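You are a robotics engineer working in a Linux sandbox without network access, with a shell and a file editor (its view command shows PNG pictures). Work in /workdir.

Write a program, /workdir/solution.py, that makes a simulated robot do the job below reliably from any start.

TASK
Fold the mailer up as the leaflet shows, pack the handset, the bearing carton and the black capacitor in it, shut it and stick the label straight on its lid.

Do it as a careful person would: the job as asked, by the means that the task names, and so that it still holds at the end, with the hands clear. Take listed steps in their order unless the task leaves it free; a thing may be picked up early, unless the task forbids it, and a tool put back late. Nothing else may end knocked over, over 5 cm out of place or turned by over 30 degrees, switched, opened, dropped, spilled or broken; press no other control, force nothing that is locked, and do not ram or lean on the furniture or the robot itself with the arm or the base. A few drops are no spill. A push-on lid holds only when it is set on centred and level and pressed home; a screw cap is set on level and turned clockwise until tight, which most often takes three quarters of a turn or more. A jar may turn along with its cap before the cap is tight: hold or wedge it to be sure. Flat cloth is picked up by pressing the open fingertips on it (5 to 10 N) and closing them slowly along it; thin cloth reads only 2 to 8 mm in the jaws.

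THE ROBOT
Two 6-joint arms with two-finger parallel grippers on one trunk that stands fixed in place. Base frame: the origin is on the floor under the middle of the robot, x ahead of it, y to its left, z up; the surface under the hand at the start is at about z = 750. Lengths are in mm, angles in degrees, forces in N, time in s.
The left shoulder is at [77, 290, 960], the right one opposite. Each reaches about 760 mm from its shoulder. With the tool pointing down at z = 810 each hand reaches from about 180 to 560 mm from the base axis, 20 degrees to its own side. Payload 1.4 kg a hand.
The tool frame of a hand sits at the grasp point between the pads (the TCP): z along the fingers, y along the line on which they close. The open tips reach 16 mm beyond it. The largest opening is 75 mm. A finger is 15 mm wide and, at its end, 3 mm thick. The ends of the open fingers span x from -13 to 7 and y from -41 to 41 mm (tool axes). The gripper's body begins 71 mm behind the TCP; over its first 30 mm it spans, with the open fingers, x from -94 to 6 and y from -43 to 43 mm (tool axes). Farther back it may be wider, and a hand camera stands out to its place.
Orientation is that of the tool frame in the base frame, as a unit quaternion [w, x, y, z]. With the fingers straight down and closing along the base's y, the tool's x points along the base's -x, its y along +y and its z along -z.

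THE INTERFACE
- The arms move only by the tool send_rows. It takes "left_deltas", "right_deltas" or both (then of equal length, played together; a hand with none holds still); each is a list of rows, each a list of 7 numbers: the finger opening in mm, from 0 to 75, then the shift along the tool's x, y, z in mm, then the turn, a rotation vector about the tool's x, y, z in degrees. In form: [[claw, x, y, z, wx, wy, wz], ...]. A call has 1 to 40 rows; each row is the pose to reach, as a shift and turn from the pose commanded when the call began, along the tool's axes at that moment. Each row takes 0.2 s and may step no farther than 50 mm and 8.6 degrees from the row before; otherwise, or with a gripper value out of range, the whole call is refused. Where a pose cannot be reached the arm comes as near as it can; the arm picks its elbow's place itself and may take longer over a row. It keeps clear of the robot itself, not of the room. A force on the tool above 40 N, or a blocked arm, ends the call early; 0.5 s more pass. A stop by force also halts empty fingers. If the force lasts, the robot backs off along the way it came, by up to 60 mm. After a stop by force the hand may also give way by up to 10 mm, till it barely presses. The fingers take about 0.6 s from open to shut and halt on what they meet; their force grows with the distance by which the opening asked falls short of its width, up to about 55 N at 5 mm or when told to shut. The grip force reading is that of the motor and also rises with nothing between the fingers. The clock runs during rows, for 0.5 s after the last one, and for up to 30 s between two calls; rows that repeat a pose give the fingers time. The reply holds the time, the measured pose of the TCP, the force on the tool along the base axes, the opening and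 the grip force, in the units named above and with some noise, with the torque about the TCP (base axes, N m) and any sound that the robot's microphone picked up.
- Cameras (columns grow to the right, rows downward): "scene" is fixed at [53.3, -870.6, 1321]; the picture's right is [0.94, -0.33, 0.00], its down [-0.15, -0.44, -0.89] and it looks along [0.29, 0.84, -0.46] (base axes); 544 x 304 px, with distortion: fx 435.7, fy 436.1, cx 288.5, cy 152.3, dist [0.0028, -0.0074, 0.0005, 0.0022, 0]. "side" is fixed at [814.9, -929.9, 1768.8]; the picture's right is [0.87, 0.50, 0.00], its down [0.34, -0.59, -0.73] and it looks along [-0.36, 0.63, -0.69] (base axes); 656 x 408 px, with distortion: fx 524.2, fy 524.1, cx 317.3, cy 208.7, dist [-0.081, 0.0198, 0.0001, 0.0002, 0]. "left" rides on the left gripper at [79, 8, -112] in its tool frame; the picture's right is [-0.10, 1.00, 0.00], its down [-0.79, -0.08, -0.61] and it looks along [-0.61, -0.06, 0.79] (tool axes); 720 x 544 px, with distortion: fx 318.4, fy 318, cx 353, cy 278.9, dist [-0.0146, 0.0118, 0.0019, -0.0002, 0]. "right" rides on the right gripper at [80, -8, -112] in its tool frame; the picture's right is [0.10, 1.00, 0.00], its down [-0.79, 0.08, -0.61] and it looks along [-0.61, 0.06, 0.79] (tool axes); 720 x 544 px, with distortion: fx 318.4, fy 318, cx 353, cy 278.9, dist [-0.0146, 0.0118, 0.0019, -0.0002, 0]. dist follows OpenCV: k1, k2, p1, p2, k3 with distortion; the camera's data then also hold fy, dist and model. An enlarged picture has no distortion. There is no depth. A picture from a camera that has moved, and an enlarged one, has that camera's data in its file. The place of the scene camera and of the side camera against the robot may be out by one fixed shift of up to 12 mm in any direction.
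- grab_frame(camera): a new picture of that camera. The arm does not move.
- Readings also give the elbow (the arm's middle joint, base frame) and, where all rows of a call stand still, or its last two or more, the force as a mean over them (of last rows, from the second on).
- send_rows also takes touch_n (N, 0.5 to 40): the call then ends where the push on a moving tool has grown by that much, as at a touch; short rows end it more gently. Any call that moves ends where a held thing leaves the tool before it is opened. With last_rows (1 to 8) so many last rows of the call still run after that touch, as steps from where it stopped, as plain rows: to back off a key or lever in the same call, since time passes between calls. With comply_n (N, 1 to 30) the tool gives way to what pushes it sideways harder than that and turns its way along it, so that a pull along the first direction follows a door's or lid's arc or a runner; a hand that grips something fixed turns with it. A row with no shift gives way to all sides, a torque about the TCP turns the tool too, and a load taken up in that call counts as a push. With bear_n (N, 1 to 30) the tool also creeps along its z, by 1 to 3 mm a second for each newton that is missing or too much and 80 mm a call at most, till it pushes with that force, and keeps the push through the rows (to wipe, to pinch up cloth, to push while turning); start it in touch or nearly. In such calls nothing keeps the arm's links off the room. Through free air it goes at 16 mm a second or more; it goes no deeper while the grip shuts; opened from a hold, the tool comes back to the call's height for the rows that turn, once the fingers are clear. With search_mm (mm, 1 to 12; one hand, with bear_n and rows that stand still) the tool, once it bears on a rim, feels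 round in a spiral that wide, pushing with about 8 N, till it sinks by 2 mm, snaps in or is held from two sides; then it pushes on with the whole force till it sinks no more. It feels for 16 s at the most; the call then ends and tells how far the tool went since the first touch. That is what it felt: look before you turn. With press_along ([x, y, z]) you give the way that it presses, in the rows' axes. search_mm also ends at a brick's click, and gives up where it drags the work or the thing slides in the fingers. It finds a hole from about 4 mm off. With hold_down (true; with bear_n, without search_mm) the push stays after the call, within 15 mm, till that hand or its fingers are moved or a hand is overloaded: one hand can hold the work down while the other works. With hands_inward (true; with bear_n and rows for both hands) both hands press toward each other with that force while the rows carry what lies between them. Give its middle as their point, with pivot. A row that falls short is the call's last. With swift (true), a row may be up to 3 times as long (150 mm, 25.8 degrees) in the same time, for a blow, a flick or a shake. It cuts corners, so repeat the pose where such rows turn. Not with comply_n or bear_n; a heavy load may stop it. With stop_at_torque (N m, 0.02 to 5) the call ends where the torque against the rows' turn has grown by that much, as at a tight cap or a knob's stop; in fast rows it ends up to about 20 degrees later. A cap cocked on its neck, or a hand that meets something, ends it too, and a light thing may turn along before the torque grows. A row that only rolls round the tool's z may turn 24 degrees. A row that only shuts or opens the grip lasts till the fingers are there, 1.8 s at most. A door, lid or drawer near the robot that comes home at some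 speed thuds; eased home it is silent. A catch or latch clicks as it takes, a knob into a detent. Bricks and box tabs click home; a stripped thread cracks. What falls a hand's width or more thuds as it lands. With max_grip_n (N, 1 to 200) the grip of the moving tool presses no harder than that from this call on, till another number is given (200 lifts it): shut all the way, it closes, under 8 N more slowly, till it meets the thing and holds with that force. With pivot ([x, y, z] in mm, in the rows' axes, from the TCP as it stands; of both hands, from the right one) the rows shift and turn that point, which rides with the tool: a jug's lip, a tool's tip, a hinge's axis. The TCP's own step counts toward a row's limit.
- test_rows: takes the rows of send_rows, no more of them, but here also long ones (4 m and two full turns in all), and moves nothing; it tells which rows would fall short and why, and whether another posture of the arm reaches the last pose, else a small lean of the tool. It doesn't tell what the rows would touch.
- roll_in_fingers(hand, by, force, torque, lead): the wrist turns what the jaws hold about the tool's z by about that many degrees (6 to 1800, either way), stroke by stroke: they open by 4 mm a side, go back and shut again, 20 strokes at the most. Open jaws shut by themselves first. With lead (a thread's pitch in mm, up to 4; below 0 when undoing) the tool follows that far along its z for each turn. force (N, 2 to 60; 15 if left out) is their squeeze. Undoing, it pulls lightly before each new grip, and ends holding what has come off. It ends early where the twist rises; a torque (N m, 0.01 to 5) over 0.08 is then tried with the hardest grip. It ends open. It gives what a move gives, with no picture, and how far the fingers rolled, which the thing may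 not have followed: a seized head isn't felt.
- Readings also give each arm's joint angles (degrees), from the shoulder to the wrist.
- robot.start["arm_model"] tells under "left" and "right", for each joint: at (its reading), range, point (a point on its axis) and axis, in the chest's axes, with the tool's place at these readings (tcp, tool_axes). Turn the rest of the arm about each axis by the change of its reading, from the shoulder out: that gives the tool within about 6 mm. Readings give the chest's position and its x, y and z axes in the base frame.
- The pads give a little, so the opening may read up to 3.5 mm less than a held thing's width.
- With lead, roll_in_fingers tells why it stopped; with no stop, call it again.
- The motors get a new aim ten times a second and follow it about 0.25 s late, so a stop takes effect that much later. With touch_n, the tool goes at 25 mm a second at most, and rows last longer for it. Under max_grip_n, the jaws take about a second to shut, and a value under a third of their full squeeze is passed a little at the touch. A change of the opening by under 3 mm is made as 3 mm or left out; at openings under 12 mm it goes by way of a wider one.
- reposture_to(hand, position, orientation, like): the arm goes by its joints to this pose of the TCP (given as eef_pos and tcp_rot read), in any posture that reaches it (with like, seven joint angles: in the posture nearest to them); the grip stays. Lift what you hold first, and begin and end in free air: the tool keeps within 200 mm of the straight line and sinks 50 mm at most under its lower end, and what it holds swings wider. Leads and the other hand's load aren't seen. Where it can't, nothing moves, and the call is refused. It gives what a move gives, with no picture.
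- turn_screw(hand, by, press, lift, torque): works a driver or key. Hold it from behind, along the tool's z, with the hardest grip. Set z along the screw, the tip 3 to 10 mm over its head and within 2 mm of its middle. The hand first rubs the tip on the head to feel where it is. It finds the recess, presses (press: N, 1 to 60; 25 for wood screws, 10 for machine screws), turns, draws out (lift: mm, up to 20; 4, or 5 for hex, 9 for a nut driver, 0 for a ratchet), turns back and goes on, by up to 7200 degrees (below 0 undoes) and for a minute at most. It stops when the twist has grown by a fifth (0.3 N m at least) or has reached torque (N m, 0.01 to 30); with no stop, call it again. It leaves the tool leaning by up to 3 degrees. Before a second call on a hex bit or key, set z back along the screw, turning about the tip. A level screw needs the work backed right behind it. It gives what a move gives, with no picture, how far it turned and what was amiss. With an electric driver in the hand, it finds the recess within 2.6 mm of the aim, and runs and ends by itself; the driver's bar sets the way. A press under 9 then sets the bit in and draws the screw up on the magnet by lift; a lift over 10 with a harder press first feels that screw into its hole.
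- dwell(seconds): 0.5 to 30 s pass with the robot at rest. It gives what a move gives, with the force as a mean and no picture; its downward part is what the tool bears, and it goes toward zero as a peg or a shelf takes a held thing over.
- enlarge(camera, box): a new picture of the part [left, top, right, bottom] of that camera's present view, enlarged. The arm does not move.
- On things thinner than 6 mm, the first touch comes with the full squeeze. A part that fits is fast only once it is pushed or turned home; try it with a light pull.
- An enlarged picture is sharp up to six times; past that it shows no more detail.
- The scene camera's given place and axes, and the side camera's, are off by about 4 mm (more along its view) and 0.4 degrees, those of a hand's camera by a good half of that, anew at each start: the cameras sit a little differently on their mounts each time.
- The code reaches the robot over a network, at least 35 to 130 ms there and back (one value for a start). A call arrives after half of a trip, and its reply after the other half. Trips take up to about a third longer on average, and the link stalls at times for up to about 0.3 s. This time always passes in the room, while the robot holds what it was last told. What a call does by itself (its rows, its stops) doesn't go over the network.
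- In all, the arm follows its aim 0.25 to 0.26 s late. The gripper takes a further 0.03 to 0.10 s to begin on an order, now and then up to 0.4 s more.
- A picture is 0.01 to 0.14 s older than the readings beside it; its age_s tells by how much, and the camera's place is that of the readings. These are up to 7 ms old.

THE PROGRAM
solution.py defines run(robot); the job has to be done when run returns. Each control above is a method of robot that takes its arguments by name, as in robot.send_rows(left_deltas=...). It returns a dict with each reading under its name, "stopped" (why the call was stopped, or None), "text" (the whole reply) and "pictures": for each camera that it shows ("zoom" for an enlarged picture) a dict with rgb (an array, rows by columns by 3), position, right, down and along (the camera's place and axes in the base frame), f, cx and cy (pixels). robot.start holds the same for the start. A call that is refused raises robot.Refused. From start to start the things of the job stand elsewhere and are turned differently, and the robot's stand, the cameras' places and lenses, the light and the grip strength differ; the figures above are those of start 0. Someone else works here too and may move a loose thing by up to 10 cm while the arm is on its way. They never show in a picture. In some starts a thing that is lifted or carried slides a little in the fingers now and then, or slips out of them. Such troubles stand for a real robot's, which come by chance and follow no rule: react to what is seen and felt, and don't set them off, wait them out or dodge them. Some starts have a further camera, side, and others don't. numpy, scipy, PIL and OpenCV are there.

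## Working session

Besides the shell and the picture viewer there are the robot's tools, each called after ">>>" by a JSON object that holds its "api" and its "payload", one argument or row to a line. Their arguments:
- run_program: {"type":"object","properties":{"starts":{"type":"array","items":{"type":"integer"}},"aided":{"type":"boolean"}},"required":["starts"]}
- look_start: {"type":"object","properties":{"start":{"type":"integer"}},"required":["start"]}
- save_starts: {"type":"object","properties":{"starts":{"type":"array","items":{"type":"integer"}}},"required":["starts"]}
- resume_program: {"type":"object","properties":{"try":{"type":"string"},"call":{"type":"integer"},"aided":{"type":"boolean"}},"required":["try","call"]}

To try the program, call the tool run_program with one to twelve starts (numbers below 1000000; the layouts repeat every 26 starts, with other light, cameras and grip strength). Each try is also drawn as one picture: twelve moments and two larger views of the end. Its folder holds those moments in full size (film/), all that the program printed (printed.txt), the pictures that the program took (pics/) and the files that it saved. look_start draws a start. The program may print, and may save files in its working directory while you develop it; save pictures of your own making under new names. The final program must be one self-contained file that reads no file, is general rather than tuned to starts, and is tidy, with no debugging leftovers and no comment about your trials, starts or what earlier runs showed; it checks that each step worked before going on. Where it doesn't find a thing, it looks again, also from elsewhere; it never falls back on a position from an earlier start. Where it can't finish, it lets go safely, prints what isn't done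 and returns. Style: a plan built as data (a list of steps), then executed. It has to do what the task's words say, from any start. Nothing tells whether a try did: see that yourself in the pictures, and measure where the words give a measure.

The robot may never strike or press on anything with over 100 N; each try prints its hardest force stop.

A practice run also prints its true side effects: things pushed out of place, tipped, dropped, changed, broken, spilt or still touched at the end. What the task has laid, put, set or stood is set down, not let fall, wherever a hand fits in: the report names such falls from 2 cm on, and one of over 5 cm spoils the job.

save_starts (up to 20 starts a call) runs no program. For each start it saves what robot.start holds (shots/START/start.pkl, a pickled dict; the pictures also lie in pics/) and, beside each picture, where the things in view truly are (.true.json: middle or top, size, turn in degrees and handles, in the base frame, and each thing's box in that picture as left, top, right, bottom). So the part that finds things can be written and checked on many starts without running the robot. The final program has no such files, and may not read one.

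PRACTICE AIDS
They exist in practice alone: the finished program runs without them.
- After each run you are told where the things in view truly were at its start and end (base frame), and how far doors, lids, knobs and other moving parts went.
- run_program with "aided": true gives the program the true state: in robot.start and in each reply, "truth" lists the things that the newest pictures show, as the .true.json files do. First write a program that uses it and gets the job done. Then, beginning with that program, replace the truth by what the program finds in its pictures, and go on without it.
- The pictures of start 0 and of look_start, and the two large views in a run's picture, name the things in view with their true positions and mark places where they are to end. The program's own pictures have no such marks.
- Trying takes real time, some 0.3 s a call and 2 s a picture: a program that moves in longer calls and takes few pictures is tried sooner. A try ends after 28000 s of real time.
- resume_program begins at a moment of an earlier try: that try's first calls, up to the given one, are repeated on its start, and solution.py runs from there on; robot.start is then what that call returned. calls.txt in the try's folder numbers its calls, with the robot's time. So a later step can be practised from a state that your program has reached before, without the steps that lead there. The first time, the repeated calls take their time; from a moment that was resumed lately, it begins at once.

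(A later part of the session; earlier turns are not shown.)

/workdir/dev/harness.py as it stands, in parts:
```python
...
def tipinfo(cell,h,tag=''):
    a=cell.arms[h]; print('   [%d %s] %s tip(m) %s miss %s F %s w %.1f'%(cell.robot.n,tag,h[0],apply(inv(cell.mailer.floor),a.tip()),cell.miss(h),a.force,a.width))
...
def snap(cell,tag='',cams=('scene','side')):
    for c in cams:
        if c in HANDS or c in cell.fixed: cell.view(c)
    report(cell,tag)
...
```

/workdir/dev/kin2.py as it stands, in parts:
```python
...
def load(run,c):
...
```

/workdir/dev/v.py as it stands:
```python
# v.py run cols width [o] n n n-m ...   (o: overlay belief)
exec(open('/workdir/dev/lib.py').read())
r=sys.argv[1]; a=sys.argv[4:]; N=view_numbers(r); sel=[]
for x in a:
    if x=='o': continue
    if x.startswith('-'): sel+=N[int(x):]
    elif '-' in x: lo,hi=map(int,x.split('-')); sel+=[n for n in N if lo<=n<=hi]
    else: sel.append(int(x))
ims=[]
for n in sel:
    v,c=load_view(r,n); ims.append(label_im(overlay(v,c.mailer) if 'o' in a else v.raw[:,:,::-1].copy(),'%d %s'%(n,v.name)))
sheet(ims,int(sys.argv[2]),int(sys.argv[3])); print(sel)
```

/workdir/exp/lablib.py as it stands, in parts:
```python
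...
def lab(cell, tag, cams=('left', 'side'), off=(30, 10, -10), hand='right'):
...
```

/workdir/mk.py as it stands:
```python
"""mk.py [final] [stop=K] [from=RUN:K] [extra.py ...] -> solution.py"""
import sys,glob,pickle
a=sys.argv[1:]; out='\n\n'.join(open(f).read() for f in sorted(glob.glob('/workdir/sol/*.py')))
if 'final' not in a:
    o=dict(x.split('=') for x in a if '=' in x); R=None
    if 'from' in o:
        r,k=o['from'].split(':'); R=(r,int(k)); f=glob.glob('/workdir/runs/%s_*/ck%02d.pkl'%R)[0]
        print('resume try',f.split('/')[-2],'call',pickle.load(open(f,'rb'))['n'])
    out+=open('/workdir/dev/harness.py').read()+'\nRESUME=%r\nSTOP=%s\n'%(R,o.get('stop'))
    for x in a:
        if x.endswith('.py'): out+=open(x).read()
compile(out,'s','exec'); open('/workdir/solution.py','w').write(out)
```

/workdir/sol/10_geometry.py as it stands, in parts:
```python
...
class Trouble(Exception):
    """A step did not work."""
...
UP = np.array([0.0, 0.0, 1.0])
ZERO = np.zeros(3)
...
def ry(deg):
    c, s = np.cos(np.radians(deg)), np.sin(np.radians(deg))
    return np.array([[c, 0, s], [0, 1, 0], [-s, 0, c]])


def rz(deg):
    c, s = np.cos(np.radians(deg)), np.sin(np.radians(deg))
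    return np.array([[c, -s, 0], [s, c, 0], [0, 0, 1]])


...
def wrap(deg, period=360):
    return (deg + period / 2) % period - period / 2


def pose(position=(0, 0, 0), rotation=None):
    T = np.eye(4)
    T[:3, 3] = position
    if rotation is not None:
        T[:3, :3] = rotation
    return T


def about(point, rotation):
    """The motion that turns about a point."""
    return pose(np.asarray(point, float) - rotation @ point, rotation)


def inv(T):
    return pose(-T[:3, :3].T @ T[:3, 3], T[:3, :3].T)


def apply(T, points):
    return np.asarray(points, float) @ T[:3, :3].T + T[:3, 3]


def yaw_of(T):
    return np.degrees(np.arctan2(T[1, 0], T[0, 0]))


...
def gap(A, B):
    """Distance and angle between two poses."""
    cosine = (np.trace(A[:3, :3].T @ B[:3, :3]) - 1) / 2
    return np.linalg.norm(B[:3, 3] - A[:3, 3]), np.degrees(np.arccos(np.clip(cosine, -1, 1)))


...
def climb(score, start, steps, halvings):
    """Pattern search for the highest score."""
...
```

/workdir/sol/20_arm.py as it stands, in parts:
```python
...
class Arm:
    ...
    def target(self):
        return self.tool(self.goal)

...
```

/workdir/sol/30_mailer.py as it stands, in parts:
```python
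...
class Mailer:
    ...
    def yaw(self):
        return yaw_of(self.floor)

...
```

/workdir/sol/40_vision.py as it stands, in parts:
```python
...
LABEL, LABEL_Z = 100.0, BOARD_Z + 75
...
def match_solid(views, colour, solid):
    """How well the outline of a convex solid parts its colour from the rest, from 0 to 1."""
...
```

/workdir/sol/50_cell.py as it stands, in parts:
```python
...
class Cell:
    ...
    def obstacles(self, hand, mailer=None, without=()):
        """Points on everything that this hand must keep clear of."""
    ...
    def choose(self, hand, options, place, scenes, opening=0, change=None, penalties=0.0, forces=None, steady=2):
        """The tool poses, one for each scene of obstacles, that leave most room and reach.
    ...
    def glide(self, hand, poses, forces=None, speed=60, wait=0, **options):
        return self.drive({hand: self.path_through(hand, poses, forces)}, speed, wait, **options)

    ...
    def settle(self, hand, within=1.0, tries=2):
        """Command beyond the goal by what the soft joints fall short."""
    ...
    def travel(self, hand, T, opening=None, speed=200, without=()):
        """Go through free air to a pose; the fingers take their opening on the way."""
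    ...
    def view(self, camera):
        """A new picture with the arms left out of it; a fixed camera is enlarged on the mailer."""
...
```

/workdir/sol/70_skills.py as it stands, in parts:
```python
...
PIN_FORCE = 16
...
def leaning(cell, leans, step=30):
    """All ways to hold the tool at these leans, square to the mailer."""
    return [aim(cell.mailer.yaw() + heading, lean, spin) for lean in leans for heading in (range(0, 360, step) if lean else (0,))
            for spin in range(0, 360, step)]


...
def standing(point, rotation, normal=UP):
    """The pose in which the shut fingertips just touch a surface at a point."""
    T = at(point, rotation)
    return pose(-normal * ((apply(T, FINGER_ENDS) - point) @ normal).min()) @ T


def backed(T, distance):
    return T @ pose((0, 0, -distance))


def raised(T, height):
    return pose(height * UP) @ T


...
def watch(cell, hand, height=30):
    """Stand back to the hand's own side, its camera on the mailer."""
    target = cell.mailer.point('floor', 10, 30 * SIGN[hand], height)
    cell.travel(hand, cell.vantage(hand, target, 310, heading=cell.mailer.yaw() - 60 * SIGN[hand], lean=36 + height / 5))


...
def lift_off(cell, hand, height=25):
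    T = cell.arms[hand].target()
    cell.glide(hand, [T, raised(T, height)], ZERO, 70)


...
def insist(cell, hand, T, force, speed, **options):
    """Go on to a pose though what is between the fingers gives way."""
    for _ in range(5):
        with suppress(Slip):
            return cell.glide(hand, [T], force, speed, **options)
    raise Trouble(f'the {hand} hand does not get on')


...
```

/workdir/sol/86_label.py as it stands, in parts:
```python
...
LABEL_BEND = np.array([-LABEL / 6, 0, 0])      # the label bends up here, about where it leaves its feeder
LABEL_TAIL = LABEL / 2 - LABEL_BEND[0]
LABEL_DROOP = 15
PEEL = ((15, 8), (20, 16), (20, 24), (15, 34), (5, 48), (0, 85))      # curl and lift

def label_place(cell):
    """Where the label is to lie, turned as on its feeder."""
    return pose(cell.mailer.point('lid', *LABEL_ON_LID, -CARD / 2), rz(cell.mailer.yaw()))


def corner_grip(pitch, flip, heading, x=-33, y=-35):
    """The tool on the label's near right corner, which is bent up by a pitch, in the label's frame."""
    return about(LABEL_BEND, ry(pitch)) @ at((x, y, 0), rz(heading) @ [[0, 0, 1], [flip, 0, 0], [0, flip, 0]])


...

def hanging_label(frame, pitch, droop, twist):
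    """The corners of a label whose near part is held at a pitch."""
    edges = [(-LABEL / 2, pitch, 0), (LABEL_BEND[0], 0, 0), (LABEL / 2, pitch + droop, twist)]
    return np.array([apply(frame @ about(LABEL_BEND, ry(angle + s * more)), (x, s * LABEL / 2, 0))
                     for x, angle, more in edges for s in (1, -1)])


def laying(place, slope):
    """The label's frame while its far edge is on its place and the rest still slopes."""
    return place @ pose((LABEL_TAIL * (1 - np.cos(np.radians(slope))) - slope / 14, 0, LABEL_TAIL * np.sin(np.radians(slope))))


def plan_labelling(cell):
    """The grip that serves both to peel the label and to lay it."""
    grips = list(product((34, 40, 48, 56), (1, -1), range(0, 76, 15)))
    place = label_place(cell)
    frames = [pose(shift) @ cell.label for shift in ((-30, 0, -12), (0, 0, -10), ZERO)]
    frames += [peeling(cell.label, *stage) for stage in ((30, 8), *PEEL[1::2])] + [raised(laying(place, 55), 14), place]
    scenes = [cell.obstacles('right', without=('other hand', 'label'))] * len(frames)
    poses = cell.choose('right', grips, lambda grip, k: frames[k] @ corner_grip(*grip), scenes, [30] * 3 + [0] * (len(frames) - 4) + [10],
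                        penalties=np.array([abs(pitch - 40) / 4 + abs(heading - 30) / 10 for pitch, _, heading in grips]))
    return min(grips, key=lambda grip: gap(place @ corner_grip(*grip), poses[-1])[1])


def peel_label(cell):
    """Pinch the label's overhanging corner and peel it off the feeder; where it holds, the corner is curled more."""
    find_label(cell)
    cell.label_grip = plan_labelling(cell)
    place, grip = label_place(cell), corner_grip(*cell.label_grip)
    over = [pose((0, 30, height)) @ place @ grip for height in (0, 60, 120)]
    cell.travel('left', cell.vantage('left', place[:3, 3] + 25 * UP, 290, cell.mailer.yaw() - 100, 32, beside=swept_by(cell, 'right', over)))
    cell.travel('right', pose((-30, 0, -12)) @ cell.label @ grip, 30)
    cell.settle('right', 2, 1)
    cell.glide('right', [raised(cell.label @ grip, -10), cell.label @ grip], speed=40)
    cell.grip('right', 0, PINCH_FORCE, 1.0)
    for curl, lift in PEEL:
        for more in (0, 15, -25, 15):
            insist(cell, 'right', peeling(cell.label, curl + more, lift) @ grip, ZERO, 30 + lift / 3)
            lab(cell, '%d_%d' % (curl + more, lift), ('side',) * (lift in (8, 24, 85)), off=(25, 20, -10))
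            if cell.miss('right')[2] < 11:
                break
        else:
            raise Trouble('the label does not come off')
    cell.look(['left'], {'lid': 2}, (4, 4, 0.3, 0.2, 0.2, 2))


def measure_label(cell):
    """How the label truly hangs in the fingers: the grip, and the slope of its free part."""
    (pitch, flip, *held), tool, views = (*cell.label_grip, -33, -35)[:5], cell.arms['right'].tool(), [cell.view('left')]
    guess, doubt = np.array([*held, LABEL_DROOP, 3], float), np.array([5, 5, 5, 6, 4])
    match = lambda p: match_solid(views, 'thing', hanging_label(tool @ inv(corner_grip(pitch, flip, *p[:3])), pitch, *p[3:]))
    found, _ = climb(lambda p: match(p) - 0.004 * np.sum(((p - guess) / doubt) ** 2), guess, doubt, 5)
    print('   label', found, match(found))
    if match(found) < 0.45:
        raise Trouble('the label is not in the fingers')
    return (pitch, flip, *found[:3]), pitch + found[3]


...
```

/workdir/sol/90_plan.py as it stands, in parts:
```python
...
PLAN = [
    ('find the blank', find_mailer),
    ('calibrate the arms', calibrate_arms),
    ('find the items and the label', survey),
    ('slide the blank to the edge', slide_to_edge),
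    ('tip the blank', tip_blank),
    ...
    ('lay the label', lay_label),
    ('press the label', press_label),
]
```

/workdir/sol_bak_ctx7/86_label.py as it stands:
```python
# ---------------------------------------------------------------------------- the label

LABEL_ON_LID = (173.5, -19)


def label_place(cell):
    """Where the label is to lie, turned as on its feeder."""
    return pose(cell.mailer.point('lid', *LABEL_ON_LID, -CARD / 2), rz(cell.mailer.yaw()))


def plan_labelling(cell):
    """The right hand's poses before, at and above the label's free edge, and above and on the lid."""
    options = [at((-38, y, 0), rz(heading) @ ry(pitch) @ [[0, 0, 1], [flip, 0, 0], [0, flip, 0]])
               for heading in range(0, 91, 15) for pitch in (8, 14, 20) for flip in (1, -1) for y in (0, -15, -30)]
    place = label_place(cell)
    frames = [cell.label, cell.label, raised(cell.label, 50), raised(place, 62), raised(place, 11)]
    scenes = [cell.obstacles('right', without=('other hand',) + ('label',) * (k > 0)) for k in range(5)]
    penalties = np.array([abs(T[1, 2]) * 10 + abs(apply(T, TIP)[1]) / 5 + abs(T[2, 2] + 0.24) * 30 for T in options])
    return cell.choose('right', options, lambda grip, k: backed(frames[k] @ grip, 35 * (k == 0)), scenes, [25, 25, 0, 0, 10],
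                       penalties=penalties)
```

```bash
cd /workdir && python3 - <<'E'
s=open('sol/86_label.py').read()
a=s.index('def hanging_label'); b=s.index('def plan_labelling')
s=s[:a]+'''def laying(place, slope):
    """The label's frame while its far edge is on its place and the rest still slopes."""
    return place @ pose((LABEL_TAIL * (1 - np.cos(np.radians(slope))), 0, LABEL_TAIL * np.sin(np.radians(slope))))


def label_outline(place, slope, pitch, sag):
    """The corners of a label that is being laid; its left side sags."""
    points = []
    for y, less in ((-LABEL / 2, 0), (LABEL / 2, sag)):
        bend = laying(place, slope - less)
        points += [apply(place, (LABEL / 2, y, 0)), apply(bend, LABEL_BEND + (0, y, 0)),
                   apply(bend @ about(LABEL_BEND, ry(pitch)), (-LABEL / 2, y, 0))]
    return np.array(points)


'''+s[b:]
s=s[:s.index('def measure_label')]+'''def label_offset(cell, hand, slope, pitch):
    """How far from its place the label's far edge lies on the lid, as a shift and turn in the label's frame."""
    place, views = label_place(cell), [cell.view(hand)]
    offset = lambda p: pose((p[0], p[1], 0), rz(p[2]))
    match = lambda p: match_solid(views, 'white', label_outline(place @ offset(p), slope, pitch, p[3] * (slope > 0)))
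    guess = max(product(range(-15, 16, 5), range(-15, 16, 5), range(-18, 19, 6), (0,)), key=match)
    found, value = climb(lambda p: match(p) - 0.0004 * p[3] ** 2, guess, (3, 3, 3, 3), 5)
    print('   label', found, value)
    if value < 0.4:
        raise Trouble('the label is not on the lid')
    return offset(found)


def lay_label(cell):
    """Set the label's far edge on the lid, slide it to its place by sight and let the rest down."""
    grip, pitch = corner_grip(*cell.label_grip), cell.label_grip[0]
    place = label_place(cell) @ pose((-4, 0, 0))
    insist(cell, 'right', raised(laying(place, 55), 20) @ grip, ZERO, 90)
    cell.settle('right')
    for slope in (55, 40, 28):
        insist(cell, 'right', laying(place, slope) @ grip, None, 40)
    for _ in range(4):
        insist(cell, 'right', laying(place, 18) @ grip, None, 30)
        cell.settle('right')
        offset = label_offset(cell, 'left', 18, pitch)
        place = place @ inv(offset)
        report(cell)
        if np.less(gap(offset, np.eye(4)), (1.5, 1)).all():
            break
    insist(cell, 'right', laying(place, 0) @ grip, None, 25, wait=0.4)


def press_spots(cell, spots, last_force=0):
    """Press the label on at these spots with the left fingertips; with a last force they stay on the last one."""
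    points = apply(label_place(cell), np.c_[spots, np.zeros(len(spots))])
    rotations = leaning(cell, (0, 15, 30, 42))
    poses = cell.choose('left', rotations, lambda R, k: standing(points[k], R), [cell.obstacles('left')] * len(points),
                        penalties=np.array([10 * (1 + R[2, 2]) for R in rotations]), forces=-LABEL_PRESS * UP)
    cell.travel('left', raised(poses[0], 30), 0)
    for T in poses:
        cell.glide('left', [raised(T, 16), raised(T, 3)], ZERO, 70)
        cell.glide('left', [T, T], [ZERO, -(last_force if last_force and T is poses[-1] else LABEL_PRESS) * UP], 40, wait=0.2)
        tipinfo(cell, 'left')
        if T is not poses[-1] or not last_force:
            lift_off(cell, 'left', 16)


def stick_label(cell):
    """Press the label's far part on and hold it down while the fingers come off its glue."""
    press_spots(cell, [(33, 0), (33, 33), (33, -33), (0, 33), (0, 0), (2, -24)], PIN_FORCE)
    snap(cell, 'pinned', ('side',))
    cell.grip('right', 10)
    lab(cell, 'open', ('side',), off=(10, 10, -10))
    for k in range(8):
        insist(cell, 'right', backed(cell.arms['right'].target(), 6), ZERO, 30)
        lab(cell, 'b%d' % k, ('side',) * (k % 2), off=(10 + 4 * k, 10, -10 - 4 * k))
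    snap(cell, 'released', ('side',))
    lift_off(cell, 'left', 16)


def smooth_label(cell):
    """Press the label's near part on."""
    watch(cell, 'right')
    press_spots(cell, [(-33, 0), (-33, -33), (-33, 33)])
    watch(cell, 'left')
    snap(cell, 'pressed', ('left', 'right', 'side'))
'''
s=s.replace("LABEL_DROOP = 15\n","LABEL_PRESS = 7\n")
s=s.replace("('side',) * (lift in (8, 24, 85))","()")
open('sol/86_label.py','w').write(s)
s=open('sol/90_plan.py').read()
s=s.replace("    ('press the label', press_label),","    ('stick the label on', stick_label),\n    ('smooth the label', smooth_label),")
open('sol/90_plan.py','w').write(s)
E
cat > exp/e24.py <<'E'
_ll=lay_label
_pl=peel_label
def pl(cell):
    cell.arms['left'].adrift=True; _pl(cell)
PLAN[38]=('peel',pl)
_rep=report
def report(cell,tag=''):
    T={t['name']:t for t in cell.robot.truth or []}
    if tag: _rep(cell,tag)
    if 'label' in T and 'mailer lid' in T:
        t=T['label']; y=cell.mailer.yaw()-yaw_of(cell.to_world)
        print('      label-lid',rz(-y)@(np.subtract(t['centre'],T['mailer lid']['centre'])),'yaw %.0f'%wrap(t['yaw']+90-y),'tilt',t['tilt'],t.get('foot_top_z'),'lid',T['mailer lid']['centre'])
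E
python3 mk.py from=065:39 exp/lablib.py exp/e24.py
```

```text
resume try 065_start4 call 933
```

>>> {"api": "resume_program", "payload": {
  "try": "065_start4",
  "call": 933,
  "aided": true
}}

```text
start 4: the program ran to its end; ended at 987 s after 123 calls; force stops 0; side effects: none; picture: runs/066_start4/film.png
truly, at the start (base frame, mm): mailer middle [437.0, 10.0, 763.0], turned -90.0 degrees; handset middle [420.0, 396.0, 770.0], turned -44.0 degrees; mailer inside top [441.0, 10.0, 764.0], turned -90.0 degrees; bearing carton middle [320.0, 214.0, 770.0], turned 106.0 degrees; black capacitor middle [486.0, 304.0, 771.0], turned -36.0 degrees; label middle [477.0, -310.0, 837.0], turned -90.0 degrees; mailer right front ear middle [352.0, -98.0, 763.0], turned to -0.0 degrees (shut 90.0, open 0.0); mailer front wall middle [350.0, 10.0, 763.0], turned to 0.0 degrees (shut 90.0, open 0.0); mailer left front ear middle [352.0, 118.0, 763.0], turned to -0.0 degrees (shut 90.0, open 0.0); mailer left inner wall middle [437.0, 193.0, 763.0], turned to -0.0 degrees (shut 90.0, open 0.0); mailer left wall top middle [437.0, 160.0, 763.0], turned to -0.0 degrees (shut 90.0, open 0.0); mailer left outer wall middle [437.0, 127.0, 763.0], turned to 0.0 degrees (shut 90.0, open 0.0); mailer right outer wall middle [437.0, -107.0, 763.0], turned to 0.0 degrees (shut 90.0, open 0.0); mailer right wall top middle [437.0, -140.0, 763.0], turned to -0.0 degrees (shut 90.0, open 0.0); mailer right inner wall middle [437.0, -173.0, 763.0], turned to -0.0 degrees (shut 90.0, open 0.0); mailer left back ear middle [522.0, 118.0, 763.0], turned to 0.0 degrees (shut 90.0, open 0.0)
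truly, at the end (base frame, mm): mailer middle [410.0, 76.0, 763.0], turned -77.0 degrees; handset middle [419.0, 76.0, 772.0], turned -81.0 degrees; bearing carton middle [402.0, 32.0, 772.0], turned 98.0 degrees; black capacitor middle [427.0, 116.0, 773.0], turned 13.0 degrees; label middle [419.0, 54.0, 844.0], turned -74.0 degrees; mailer right wall top middle [428.0, -6.0, 825.0], turned to 87.7 degrees (shut 90.0, open 0.0); mailer right lid wing middle [421.0, -1.0, 822.0], turned to 91.8 degrees (shut 90.0, open 0.0); mailer left wall top middle [391.0, 157.0, 825.0], turned to 82.0 degrees (shut 90.0, open 0.0); mailer right front ear middle [398.0, -13.0, 793.0], turned to 89.5 degrees (shut 90.0, open 0.0); mailer left lid wing middle [387.0, 148.0, 822.0], turned to 93.7 degrees (shut 90.0, open 0.0); mailer right outer wall middle [429.0, -8.0, 794.0], turned to 89.6 degrees (shut 90.0, open 0.0); mailer lid middle [412.0, 76.0, 843.0], turned to 69.3 degrees (shut 90.0, open 0.0); mailer tuck flap middle [359.0, 64.0, 834.0], turned to 103.6 degrees (shut 90.0, open 0.0); mailer left front ear middle [360.0, 150.0, 793.0], turned to 89.5 degrees (shut 90.0, open 0.0); mailer left inner wall middle [391.0, 154.0, 795.0], turned to 97.3 degrees (shut 90.0, open 0.0); mailer left outer wall middle [390.0, 159.0, 794.0], turned to 89.6 degrees (shut 90.0, open 0.0)
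truly, parts that move: mailer right front ear turns from 90 (shut) to 0 (open) degrees: -0 at the start, -0 to 89.5 on the way, 89.5 at the end; mailer front wall turns from 90 (shut) to 0 (open) degrees: 0 at the start, 0 to 89.4 on the way, 89.3 at the end; mailer left front ear turns from 90 (shut) to 0 (open) degrees: -0 at the start, -0 to 89.5 on the way, 89.5 at the end; mailer left inner wall turns from 90 (shut) to 0 (open) degrees: -0 at the start, -0 to 97.3 on the way, 97.3 at the end; mailer left wall top turns from 90 (shut) to 0 (open) degrees: -0 at the start, -0 to 82 on the way, 82 at the end; mailer left outer wall turns from 90 (shut) to 0 (open) degrees: 0 at the start, 0 to 89.6 on the way, 89.6 at the end; mailer right outer wall turns from 90 (shut) to 0 (open) degrees: 0 at the start, 0 to 89.6 on the way, 89.6 at the end; mailer right wall top turns from 90 (shut) to 0 (open) degrees: -0 at the start, -0 to 87.7 on the way, 87.7 at the end
  1.  -1.6] 10.1
  b1       label [409.8  51.  832. ] y-74 t3 [821.0, 843.0]| feeder [ 503.7 -312.1  799. ] y-90 t0 [762.0, 837.0]| tip [390.9  -0.6 840.6] miss [ 0.7 -1.2  0.7] [ 1.4  0.7 -1.5] 10.1
  b2       label [409.8  51.  832. ] y-74 t3 [821.0, 843.0]| feeder [ 503.7 -312.1  799. ] y-90 t0 [762.0, 837.0]| tip [388.3  -4.5 843.7] miss [ 0.4 -1.4  0.9] [ 1.4  1.4 -0.4] 10.1
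  b3       label [409.8  51.  824. ] y-74 t3 [821.0, 826.0]| feeder [ 503.7 -312.1  799. ] y-90 t0 [762.0, 837.0]| tip [385.   -9.4 847.8] miss [ 0.6 -0.5  0. ] [ 1.9  1.5 -2.6] 10.1
  b4       label [409.8  51.  824. ] y-74 t3 [821.0, 826.0]| feeder [ 503.7 -312.1  799. ] y-90 t0 [762.0, 837.0]| tip [382.  -13.4 850.2] miss [ 0.6 -0.6  0.9] [ 1.2  1.1 -0.1] 10.1
  b5       label [409.8  51.  824. ] y-74 t3 [821.0, 826.0]| feeder [ 503.7 -312.1  799. ] y-90 t0 [762.0, 837.0]| tip [378.7 -18.1 854.6] miss [ 0.9  0.1 -0.2] [ 1.   0.4 -0.9] 10.1
  b6       label [409.8  51.  824. ] y-74 t3 [821.0, 826.0]| feeder [ 503.7 -312.1  799. ] y-90 t0 [762.0, 837.0]| tip [376.2 -21.4 858. ] miss [ 0.3 -0.6 -0.4] [ 1.5  1.7 -1.2] 10.1
  b7       label [409.8  51.  824. ] y-74 t3 [821.0, 826.0]| feeder [ 503.7 -312.1  799. ] y-90 t0 [762.0, 837.0]| tip [373.9 -25.3 861.7] miss [-0.4 -0.8 -0.8] [ 1.2  1.8 -0.9] 10.1
   [1026 t963 released] M [403.6  72.  762.6] yaw 13.0 front 89/89 back 91/91 lid 90/92 tuck 90/? LW 94/94 RW 92/92
      label-lid [  0.9 -22.8   2. ] yaw 3 tilt 3 [821.0, 826.0] lid [410.0, 75.0, 822.0]
   [1028 t966 real 213 cpu 1] M [403.6  72.  762.6] yaw 13.0 front 89/89 back 91/91 lid 90/77 tuck 90/? LW 94/94 RW 92/92
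      label-lid [  0.7 -23.8   1. ] yaw 3 tilt 12 [826.0, 849.0] lid [411.0, 76.0, 836.0]
== 41 smooth the label (call 1028)
   [1037 ] l tip(m) [-31.9 -19.   62.4] miss [-1.5 -0.3  2.9] F [ 0.2 -0.1  6.9] w 0.0
   [1043 ] l tip(m) [-31.9 -49.3  62.7] miss [-0.8 -2.9  2.8] F [ 0.9 -0.5  6.1] w 0.0
   [1049 ] l tip(m) [-34.1  13.7  62.1] miss [0.7 0.5 3.1] F [-0.9 -0.4  5.7] w 0.0
   [1056 t986 pressed] M [403.6  72.  762.6] yaw 13.0 (true [403.8  74.  763. ] 13 tilt 0) front 89/89 back 91/? lid 90/69 tuck 90/104 LW 94/94 RW 92/92
      label-lid [  1.9 -23.    1. ] yaw 3 tilt 20 [826.0, 862.0] lid [412.0, 76.0, 843.0]
   [1056 t986 real 84 cpu 1] M [403.6  72.  762.6] yaw 13.0 (true [403.8  74.  763. ] 13 tilt 0) front 89/89 back 91/? lid 90/69 tuck 90/104 LW 94/94 RW 92/92
      label-lid [  1.9 -23.    1. ] yaw 3 tilt 20 [826.0, 862.0] lid [412.0, 76.0, 843.0]
```

```bash
cd /workdir && head -26 runs/066_start4/printed.txt | cut -c1-200; python3 - <<'E'
import pickle,numpy as np,glob,sys
np.set_printoptions(precision=1,suppress=True)
last=None
for n,r in pickle.load(open(glob.glob('runs/066_*/log.pkl')[0],'rb')):
    t={t['name']:t for t in r.get('truth') or []}
    s=[(k[7:11],t[k].get('now')) for k in ('mailer lid','mailer tuck flap','mailer back wall','mailer front wall') if k in t]
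    if s!=last: print(n,r['clock'],r['left_eef_pos'],r['left_ft_force'],s,r.get('heard'))
    last=s
E
python3 dev/v.py 066 3 600 -4
```

```text
== 39 lay the label (call 933)
   label [-9.2  2.2 -0.2  2.2] 0.7266319476127624
      label-lid [ -5.3 -18.3  23. ] yaw -0 tilt 20 [826.0, 868.0] lid [410.0, 76.0, 824.0]
   label [ 0.2  4.6 -2.6 -3.4] 0.7215523010253906
      label-lid [  4.9 -18.6  24. ] yaw 1 tilt 20 [826.0, 869.0] lid [410.0, 76.0, 824.0]
   label [-1.1  0.  -0.8 -3. ] 0.739379347705841
      label-lid [  4.  -22.5  24. ] yaw 3 tilt 21 [826.0, 869.0] lid [410.0, 76.0, 824.0]
   [964 t920 real 89 cpu 0] M [403.6  72.  762.6] yaw 13.0 front 89/89 back 91/91 lid 90/90 tuck 90/99 LW 94/94 RW 92/92
      label-lid [  1.9 -23.   12. ] yaw 3 tilt 1 [824.0, 847.0] lid [410.0, 76.0, 824.0]
== 40 stick the label on (call 964)
   [971 ] l tip(m) [ 33.  -19.   66.2] miss [-0.4  0.  -0.5] F [-4.   2.1  6.5] w 0.0
   [977 ] l tip(m) [33.8 13.9 66.2] miss [-1.2 -0.1 -0.6] F [-0.8 -1.   6.7] w 0.0
   [983 ] l tip(m) [ 34.4 -53.   66.8] miss [-2.   0.7 -1. ] F [-1.6  1.   7.4] w 0.0
   [989 ] l tip(m) [-0.4 12.8 64. ] miss [-0.2  1.3  1.4] F [ 0.7 -0.9  7.8] w 0.0
   [995 ] l tip(m) [  1.2 -18.8  64.1] miss [-1.4 -0.5  1.4] F [-2.   1.5  5.9] w 0.0
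   [1001 ] l tip(m) [  2.7 -41.6  62.8] miss [-0.7 -1.5  2.8] F [ 1.7 -0.9 16.3] w 0.0
   [1002 t953 pinned] M [403.6  72.  762.6] yaw 13.0 front 89/89 back 91/91 lid 90/92 tuck 90/? LW 94/94 RW 92/92
      label-lid [  1.1 -21.8  11. ] yaw 3 tilt 3 [821.0, 845.0] lid [410.0, 75.0, 822.0]
  open     label [409.8  51.  831. ] y-74 t3 [821.0, 841.0]| feeder [ 503.7 -312.1  799. ] y-90 t0 [762.0, 837.0]| tip [396.3   5.2 831.3] miss [1.4 1.1 3.4] [ 0.2 -0.1  0. ] 10.1
  b0       label [409.8  51.  832. ] y-74 t3 [821.0, 843.0]| feeder [ 503.7 -312.1  799. ] y-90 t0 [762.0, 837.0]| tip [394.    2.7 837.2] miss [ 0.7 -0.5  0.9] [ 2.3  1.  -1.6] 10.1
  b1       label [409.8  51.  832. ] y-74 t3 [821.0, 843.0]| feeder [ 503.7 -312.1  799. ] y-90 t0 [762.0, 837.0]| tip [390.9  -0.6 840.6] miss [ 0.7 -1.2  0.7] [ 1.4  0.7 -1.5] 10.1
  b2       label [409.8  51.  832. ] y-74 t3 [821.0, 843.0]| feeder [ 503.7 -312.1  799. ] y-90 t0 [762.0, 837.0]| tip [388.3  -4.5 843.7] miss [ 0.4 -1.4  0.9] [ 1.4  1.4 -0.4] 10.1
  b3       label [409.8  51.  824. ] y-74 t3 [821.0, 826.0]| feeder [ 503.7 -312.1  799. ] y-90 t0 [762.0, 837.0]| tip [385.   -9.4 847.8] miss [ 0.6 -0.5  0. ] [ 1.9  1.5 -2.6] 10.1
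  b4       label [409.8  51.  824. ] y-74 t3 [821.0, 826.0]| feeder [ 503.7 -312.1  799. ] y-90 t0 [762.0, 837.0]| tip [382.  -13.4 850.2] miss [ 0.6 -0.6  0.9] [ 1.2  1.1 -0.1] 10.1
  b5       label [409.8  51.  824. ] y-74 t3 [821.0, 826.0]| feeder [ 503.7 -312.1  799. ] y-90 t0 [762.0, 837.0]| tip [378.7 -18.1 854.6] miss [ 0.9  0.1 -0.2] [ 1.   0.4 -0.9] 10.1
  b6       label [409.8  51.  824. ] y-74 t3 [821.0, 826.0]| feeder [ 503.7 -312.1  799. ] y-90 t0 [762.0, 837.0]| tip [376.2 -21.4 858. ] miss [ 0.3 -0.6 -0.4] [ 1.5  1.7 -1.2] 10.1
935 903.2 [409.6, 115.8, 1000.7] [-2.0, 0.8, -0.6] [('lid', 91.3), ('tuck', 98.9), ('back', 91.2), ('fron', 89.4)] None
943 908.2 [409.7, 115.8, 1000.6] [-1.1, 1.6, 0.8] [('lid', 90.4), ('tuck', 98.9), ('back', 91.2), ('fron', 89.3)] None
949 911.5 [409.7, 115.7, 1000.6] [-0.8, 1.3, 0.0] [('lid', 90.3), ('tuck', 98.9), ('back', 91.2), ('fron', 89.3)] None
954 914.1 [409.7, 115.7, 1000.6] [-0.6, -0.1, -0.2] [('lid', 90.2), ('tuck', 98.9), ('back', 91.2), ('fron', 89.3)] None
961 917.5 [409.8, 115.7, 1000.6] [-1.9, -0.1, -0.3] [('lid', 90.1), ('tuck', 98.9), ('back', 91.2), ('fron', 89.3)] None
964 919.9 [409.8, 115.7, 1000.6] [-1.1, 0.8, 0.2] [('lid', 89.8), ('tuck', 98.9), ('back', 91.2), ('fron', 89.3)] None
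967 922.5 [451.0, 60.2, 878.7] [1.3, 0.6, 0.9] [('lid', 89.7), ('tuck', 98.9), ('back', 91.2), ('fron', 89.3)] None
981 935.0 [457.6, 26.8, 850.8] [-1.7, 1.2, 0.7] [('lid', 89.6), ('tuck', 98.9), ('back', 91.2), ('fron', 89.3)] None
983 936.8 [456.2, 26.9, 845.8] [-1.6, 1.0, 7.4] [('lid', 89.7), ('tuck', 98.9), ('back', 91.2), ('fron', 89.3)] None
987 940.6 [409.0, 84.3, 845.6] [1.3, -0.9, 0.2] [('lid', 89.6), ('tuck', 98.9), ('back', 91.2), ('fron', 89.3)] None
989 942.2 [407.8, 83.9, 842.6] [0.7, -0.9, 7.8] [('lid', 91.4), ('tuck', 98.9), ('back', 91.2), ('fron', 89.3)] None
995 947.1 [416.2, 52.7, 843.1] [-2.0, 1.5, 5.9] [('lid', 91.4), ('tuck', 99.0), ('back', 91.2), ('fron', 89.3)] None
1001 952.8 [422.6, 30.3, 842.1] [1.7, -0.9, 16.3] [('lid', 91.5), ('tuck', 99.1), ('back', 91.2), ('fron', 89.3)] None
1004 954.7 [422.6, 30.4, 842.0] [1.2, -0.1, 16.4] [('lid', 91.5), ('back', 91.2), ('fron', 89.3)] None
1012 958.1 [422.6, 30.4, 842.0] [-0.1, -0.7, 16.1] [('lid', 91.6), ('back', 91.2), ('fron', 89.3)] None
1028 965.5 [423.9, 30.8, 858.8] [-0.7, 0.0, -0.7] [('lid', 77.1), ('back', 91.2), ('fron', 89.3)] None
1030 967.6 [423.8, 30.9, 858.9] [0.5, 0.0, 0.3] [('lid', 76.8), ('back', 91.2), ('fron', 89.3)] None
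1033 969.8 [384.9, 45.6, 873.7] [4.5, -2.6, 0.8] [('lid', 72.3), ('back', 91.2), ('fron', 89.3)] None
1035 971.1 [385.3, 43.7, 852.0] [0.2, -0.4, 1.6] [('lid', 85.3), ('back', 91.2), ('fron', 89.3)] None
1037 972.9 [383.8, 44.4, 842.0] [0.2, -0.1, 6.9] [('lid', 91.6), ('back', 91.2), ('fron', 89.3)] None
1039 974.5 [384.6, 44.7, 860.5] [1.3, 0.2, -2.0] [('lid', 80.3), ('back', 91.2), ('fron', 89.3)] None
1041 976.0 [391.8, 14.0, 851.9] [0.2, -0.4, 1.7] [('lid', 86.2), ('back', 91.2), ('fron', 89.3)] None
1043 977.8 [390.3, 14.2, 842.7] [0.9, -0.5, 6.1] [('lid', 91.6), ('back', 91.2), ('fron', 89.3)] None
1045 979.4 [391.4, 14.1, 860.8] [0.6, 0.2, -1.3] [('lid', 80.6), ('back', 91.2), ('fron', 89.3)] None
1047 981.5 [377.0, 75.2, 848.4] [-3.1, 2.4, 0.2] [('lid', 87.5), ('back', 91.2), ('fron', 89.3)] None
1049 983.1 [374.5, 76.5, 841.2] [-0.9, -0.4, 5.7] [('lid', 91.6), ('back', 91.2), ('fron', 89.3)] None
1051 984.7 [376.1, 76.1, 859.3] [1.3, 0.0, -0.3] [('lid', 80.8), ('back', 91.2), ('fron', 89.3)] None
1053 986.5 [355.6, 140.2, 963.4] [2.3, -1.6, 1.3] [('lid', 69.3), ('back', 91.2), ('fron', 89.3)] None
[1026, 1054, 1055, 1056]
```

View /workdir/dev/m.png

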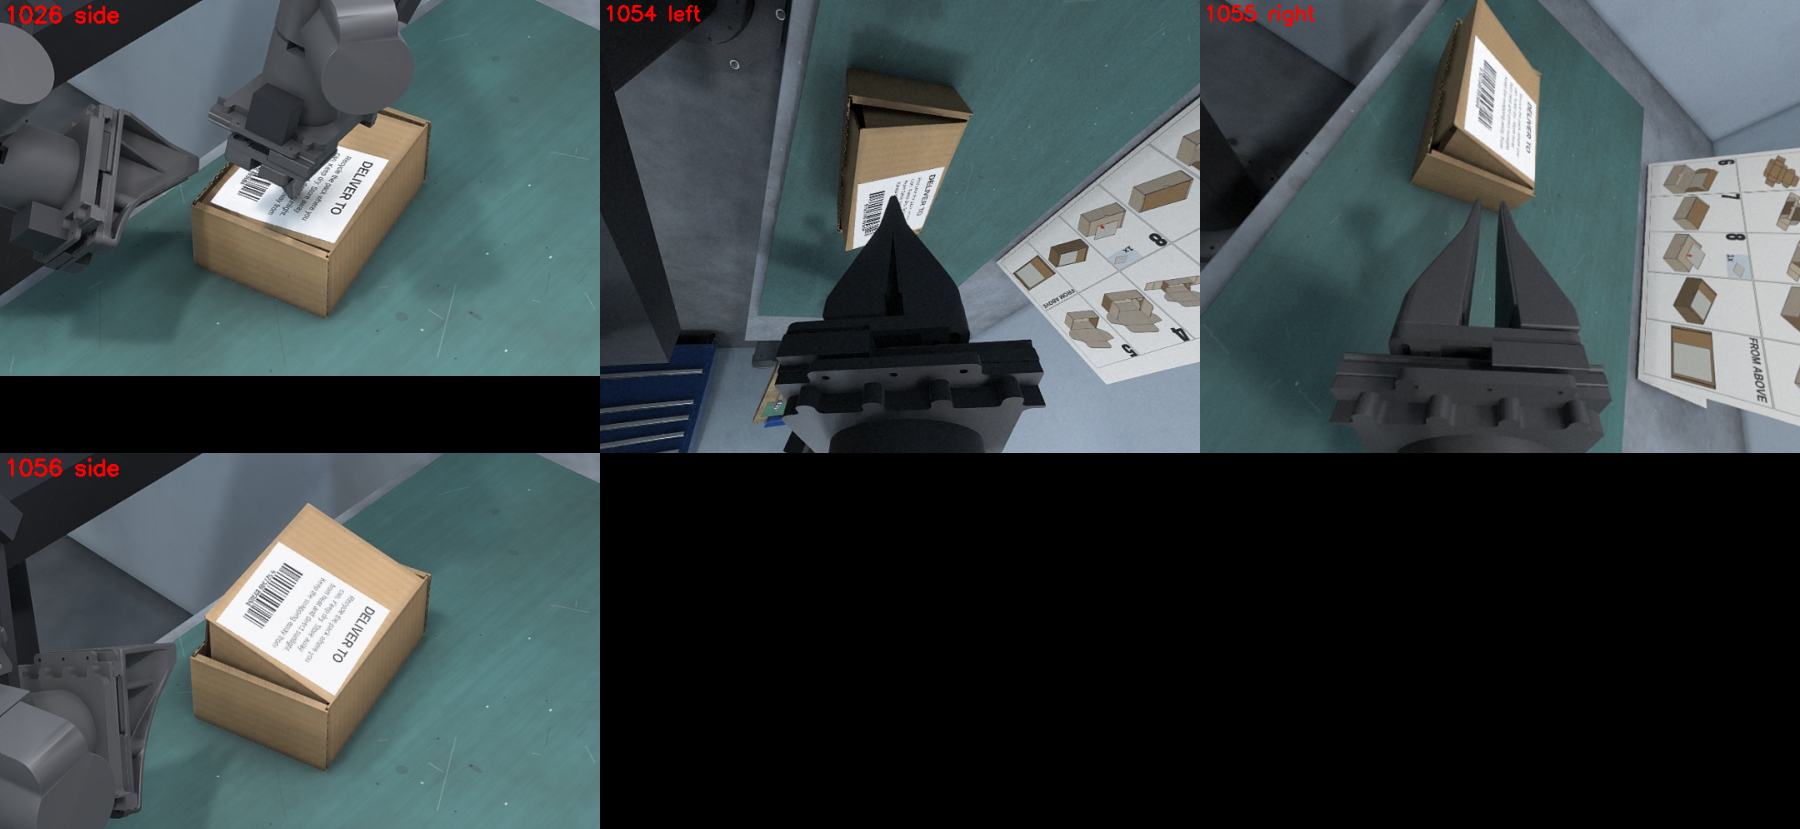

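```bash
cd /workdir && cat sol/84_shut.py; sed -n '/^def build_panels/,/^PANELS/p' sol/30_mailer.py; cut -c1-220 runs/048_start4/printed.txt | tail -22
```

```text
# ---------------------------------------------------------------------------- shutting the lid

LID_PARTS = {'back': 2, 'lid': 4, 'tuck': 4, 'left wing': 4, 'right wing': 4}
FLAPS = {'tuck': ((273, -38), 88, 72), 'left wing': ((180, 118), 94, 86), 'right wing': ((180, -118), 94, 86)}
FLAP_LEANS = (30, 45, 57, 70, 82)


def look_at_box(cell):
    for hand in HANDS:
        watch(cell, hand)
    cell.look(HANDS, {'front': 2} | LID_PARTS, (12, 12, 0.3, 0.2, 0.2, 6))


def hold_lid(cell, hand, panel):
    """Steady the upright lid, through its flat wing or by its folded tuck, and press the box onto the board."""
    s = SIGN[hand]
    if panel == 'tuck':
        bends = cell.mailer.angles['tuck'] - np.array([0, 8, 16])
        grip = pinch_poses(cell, hand, 'tuck', (253, 15 * s), [cell.mailer], 180 + s * np.arange(0, 51, 10), list(bends), opening=30)[1]
    else:
        bends = [95 - cell.mailer.angles['back']]
        grip = pinch_poses(cell, hand, 'lid', (180, 74 * s), [cell.mailer], -s * np.arange(90, 131, 10), bends, opening=40,
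                           through=(panel,))[1]
        cell.mailer = cell.mailer.folded({'lid': bends[0]})
    pinch(cell, hand, grip, 36)
    cell.grip(hand, 0, 45)
    cell.glide(hand, [grip], -9 * UP)
    cell.look(HANDS, LID_PARTS, (3, 3, 1, 1, 1, 2))


def fold_flap(cell, hand, flap):
    """Fold a flap of the lid over till it stays where it will go into the box."""
    spot, wanted, least = FLAPS[flap]
    end = overfold(wanted)
    for _ in range(3):
        sweep(cell, hand, flap, spot, end, wanted, leans=FLAP_LEANS)
        watch(cell, hand, 110)
        cell.look(HANDS, LID_PARTS | {flap: 12}, (3, 3, 1, 1, 1, 2))
        snap(cell, 'flap', ())
        if cell.mailer.angles[flap] > least:
            return
        end = min(172, end + (wanted - cell.mailer.angles[flap]) / 0.7)
    raise Trouble(f'the {flap} does not stay folded')


def release_lid(cell, hand):
    cell.glide(hand, [cell.arms[hand].target()], ZERO)
    let_go(cell, hand, 30, 85)
    watch(cell, hand, 110)
    cell.look(HANDS, LID_PARTS)


# lid, tuck (None: as it rests), pitch of the hand, opening (None: so that the front finger guides the tuck)
LOWERING = ((0, None, 0, 75), (16, None, 2, 75), (32, None, 8, 75), (48, None, 20, 72))
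TUCKING = ((50, 113, 26, None), (57, 113, 26, None), (64, 111, 26, None), (68, 107, 26, None))
SHUTTING = ((70, 99, 24, 58), (80, 94, 14, 58), (90, 90, 6, 58))


def astride(cell, hand, steps, already=False):
    """The states, poses, openings and forces of jaws that have one fingertip on the lid and one before its tuck."""
    box, s = cell.mailer, SIGN[hand]
    states = [box.folded({'lid': lid, 'back': 90, 'tuck': tuck or box.angles['tuck']}) for lid, tuck, _, _ in steps]
    rears = [state.point('lid', 201, 0, -CARD / 2) for state in states]
    ways = [box.floor[:3, :3] @ ry(-pitch) @ (-1, 0, 0) for _, _, pitch, _ in steps]
    normals = [state.poses['tuck'][:3, 2] for state in states]
    openings = [step[3] or (state.point('tuck', 240, 0, -CARD / 2) - rear) @ normal / (way @ normal)
                for step, state, rear, way, normal in zip(steps, states, rears, ways, normals)]

    def place(option, k):
        R = box.floor[:3, :3] @ ry(-steps[k][2]) @ rx(-s * option[0]) @ rz(option[1]) @ DOWN
        return pose(ways[k] * openings[k] / 2) @ at(rears[k], R, (-1, 0, 16))

    options = list(product(range(0, 46, 5), (90, -90)))
    scenes = [cell.obstacles(hand, state, ('lid', 'tuck')) for state in states]
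    penalties = [gap(cell.arms[hand].target(), place(option, 0))[1] ** 2 if already else abs(option[0] - 30) / 2 for option in options]
    poses = cell.choose(hand, options, place, scenes, openings, penalties=np.array(penalties))
    forces = [state.poses['lid'][:3, 2] * crease_moment('lid', state.angles['lid'], 0) / 83 for state in states]
    return states, poses, openings, forces


def plan_lowering(cell):
    """Which hand lowers the lid and how, and the poses of the other one, which keeps the box from sliding along."""
    for hand in sorted(HANDS, key=lambda hand: -SIGN[hand] * (cell.mailer.floor[1, 3] + 20)):
        with suppress(Trouble):
            plan = [part[:len(LOWERING)] for part in astride(cell, hand, LOWERING + TUCKING + SHUTTING)]
            return hand, plan, sweep_poses(cell, OTHER[hand], 'front', (-94, -8 * SIGN[hand]), plan[0][-1:], [ZERO], (45, 57, 70),
                                           beside=swept_by(cell, hand, plan[1], 75))
    raise Trouble('the hands have no room to lower the lid')


def lower_lid(cell):
    hand, (states, poses, _, forces), stop = plan_lowering(cell)
    other = OTHER[hand]
    cell.travel(other, stop[0], 0)
    cell.glide(other, stop[1:])
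    cell.settle(other)
    before = pose(cell.mailer.point('lid', 228, 0, -8) - states[0].point('lid', 228, 0)) @ poses[0]
    cell.travel(hand, backed(before, 45), 75)
    cell.glide(hand, [before])
    cell.settle(hand, 2, 1)
    cell.drive({hand: cell.path_through(hand, poses, forces),
                other: cell.path_through(other, stop[-1:], 1.5 * cell.mailer.floor[:3, 0])}, 50)
    cell.mailer = states[-1]
    snap(cell, 'lowered', ('side',)); tipinfo(cell, hand); tipinfo(cell, other)
    cell.glide(other, stop[1::-1], ZERO)
    watch(cell, other, 70)
    cell.look(HANDS, LID_PARTS | {'lid': 8})


def shut_lid(cell):
    """Lower the lid with one finger while the other steers the tuck in behind the front wall."""
    hand = min(HANDS, key=lambda hand: np.linalg.norm(cell.arms[hand].tip() - cell.mailer.point('lid', 228, 0)))
    other = OTHER[hand]
    states, poses, openings, forces = astride(cell, hand, TUCKING + SHUTTING, True)
    for k, state in enumerate(states):
        insist(cell, hand, poses[k], forces[k], 40, opening=openings[k])
        cell.mailer = state
        snap(cell, 'shut %d' % k, (other,)); tipinfo(cell, hand)
    for force in (6, 12, 20):
        cell.glide(hand, poses[-1:], -force * UP, 30, wait=0.6)
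        snap(cell, 'press %d' % force, (other,)); tipinfo(cell, hand)
    lift_off(cell, hand, 60)
    cell.wait(2)
    watch(cell, hand)
    snap(cell, 'end', HANDS)
def build_panels():
    """The flat blank, x toward the lid: name -> (parent, point on the crease, fold axis, outline)."""
    notch = [(-118 + 10.5 * np.sin(a), -10.5 * np.cos(a)) for a in np.linspace(0, np.pi, 7)]
    corner = [(263 + 22 * np.sin(a), 51 + 22 * np.cos(a)) for a in np.linspace(0, np.pi / 2, 5)]
    ear = [(58, 83.3), (58.2, 131), (62.1, 135), (101, 135), (114.8, 110.6), (116.4, 83.3)]
    wing = [(121, 77.5), (121.7, 86.4), (125.6, 96), (131.3, 104.1), (139, 111.8), (152.5, 121.8),
            (166.7, 130.8), (204.8, 130.8), (223.3, 77.5)]
    panels = {
        'floor': (None, (0, 0), (0, 0), [(-56, -86), (-56, 86), (56, 86), (56, -86)]),
        'front': ('floor', (-56, 0), (0, 1), [(-56, 83.3), (-56, -83.3), (-118, -83.3)] + notch + [(-118, 83.3)]),
        'back': ('floor', (56, 0), (0, -1), [(56, -83.3), (56, 83.3), (118, 83.3), (118, -83.3)]),
        'lid': ('back', (118, 0), (0, -1), [(118, -77.5), (118, 77.5), (228.3, 77.5), (228.3, -77.5)]),
        'tuck': ('lid', (228.3, 0), (0, -1), [(228.3, -73), (228.3, 73)] + corner + mirrored(corner)),
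    }
    for side, s in SIDES.items():
        for name, parent, crease, outline in (
                ('front ear', 'front', 83.3, [(-x, y) for x, y in ear[::-1]]),
                ('back ear', 'back', 83.3, ear),
                ('outer', 'floor', 86, [(-57, 86), (-57, 147.6), (57, 147.6), (57, 86)]),
                ('top', side + ' outer', 147.8, [(-53.7, 147.8), (-53.7, 152.6), (53.7, 152.6), (53.7, 147.8)]),
                ('inner', side + ' top', 152.6, [(-53.7, 152.6), (-51, 212.6), (51, 212.6), (53.7, 152.6)]),
                ('wing', 'lid', 77.5, wing)):
            panels[f'{side} {name}'] = (parent, (0, s * crease), (s, 0), outline if s > 0 else mirrored(outline))
    return {name: (parent, np.array([*point, 0.0]), np.array([*axis, 0.0]), np.array(outline, float))
            for name, (parent, point, axis, outline) in panels.items()}


PANELS = build_panels()
   [850 t836 shut 0] M [421.9  75.8 762.5] yaw 9.0 (true [410.8  75.  763. ] 12 tilt 0) front 86/88 back 90/91 lid 50/51 tuck 113/124 LW 94/94 RW 92/92
   [850 ] l tip(m) [-34.8   4.7 103.9] miss [11.2 -1.8  5.6] F [2.1 0.  0.9] w 36.2
   [853 t838 shut 1] M [421.9  75.8 762.5] yaw 9.0 (true [409.8  75.  763. ] 12 tilt 0) front 86/88 back 90/91 lid 57/56 tuck 113/134 LW 94/94 RW 92/92
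   [853 ] l tip(m) [-35.1   3.9  97.7] miss [ 6.9 -1.6  4.4] F [-0.5  0.5  2.7] w 31.7
   [856 t840 shut 2] M [421.9  75.8 762.5] yaw 9.0 (true [409.8  75.  763. ] 12 tilt 0) front 86/88 back 90/91 lid 64/63 tuck 111/135 LW 94/94 RW 92/92
   [856 ] l tip(m) [-38.4   3.4  89.2] miss [ 5.8 -1.3  4.4] F [0.9 0.4 1.5] w 30.7
   [859 t842 shut 3] M [421.9  75.8 762.5] yaw 9.0 (true [409.8  75.  763. ] 12 tilt 0) front 86/88 back 90/91 lid 68/70 tuck 107/134 LW 94/94 RW 92/92
   [859 ] l tip(m) [-41.2   3.1  82.4] miss [ 5.8 -1.   5.9] F [0.8 1.4 2.9] w 30.7
   [862 t843 shut 4] M [421.9  75.8 762.5] yaw 9.0 (true [406.8  74.  763. ] 13 tilt 0) front 86/88 back 90/91 lid 70/65 tuck 99/105 LW 94/94 RW 92/92
   [862 ] l tip(m) [-48.9   3.   79.5] miss [ 0.2 -1.7  1.3] F [3.4 0.1 1.2] w 57.6
   [865 t844 shut 5] M [421.9  75.8 762.5] yaw 9.0 (true [404.8  74.  763. ] 13 tilt 0) front 86/88 back 90/91 lid 80/73 tuck 94/103 LW 94/94 RW 92/92
   [865 ] l tip(m) [-47.6   1.1  74. ] miss [-6.6 -0.9 -2.3] F [0.3 0.4 1.9] w 57.6
   [868 t846 shut 6] M [421.9  75.8 762.5] yaw 9.0 (true [404.8  74.  763. ] 13 tilt 0) front 86/88 back 90/91 lid 90/83 tuck 90/101 LW 94/94 RW 92/92
   [868 ] l tip(m) [-46.7  -2.1  67.1] miss [-9.8  1.8 -5.7] F [-3.5  1.3  3.8] w 57.6
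   [871 t848 press 6] M [421.9  75.8 762.5] yaw 9.0 (true [404.8  74.  763. ] 13 tilt 0) front 86/88 back 90/91 lid 90/85 tuck 90/101 LW 94/94 RW 92/92
   [871 ] l tip(m) [-47.2  -2.4  65.8] miss [-9.4  2.2 -4.4] F [-0.4 -0.6  7.2] w 57.6
   [874 t851 press 12] M [421.9  75.8 762.5] yaw 9.0 (true [404.8  74.  763. ] 13 tilt 0) front 86/89 back 90/91 lid 90/91 tuck 90/99 LW 94/94 RW 92/92
   [874 ] l tip(m) [-48.7  -5.2  58.9] miss [-8.3  5.2  2.5] F [-0.9  0.3 10.1] w 57.8
   [877 t853 press 20] M [421.9  75.8 762.5] yaw 9.0 (true [404.8  74.  763. ] 13 tilt 0) front 86/89 back 90/91 lid 90/91 tuck 90/99 LW 94/94 RW 92/92
   [877 ] l tip(m) [-50.4  -5.2  56.9] miss [-6.6  5.5  4.4] F [-2.9  2.1 19.4] w 57.6
   [884 t861 end] M [421.9  75.8 762.5] yaw 9.0 (true [404.8  74.  763. ] 13 tilt 0) front 86/89 back 90/? lid 90/91 tuck 90/? LW 94/94 RW 92/92
   [884 t861 real 81 cpu 1] M [421.9  75.8 762.5] yaw 9.0 (true [404.8  74.  763. ] 13 tilt 0) front 86/89 back 90/? lid 90/91 tuck 90/? LW 94/94 RW 92/92
```

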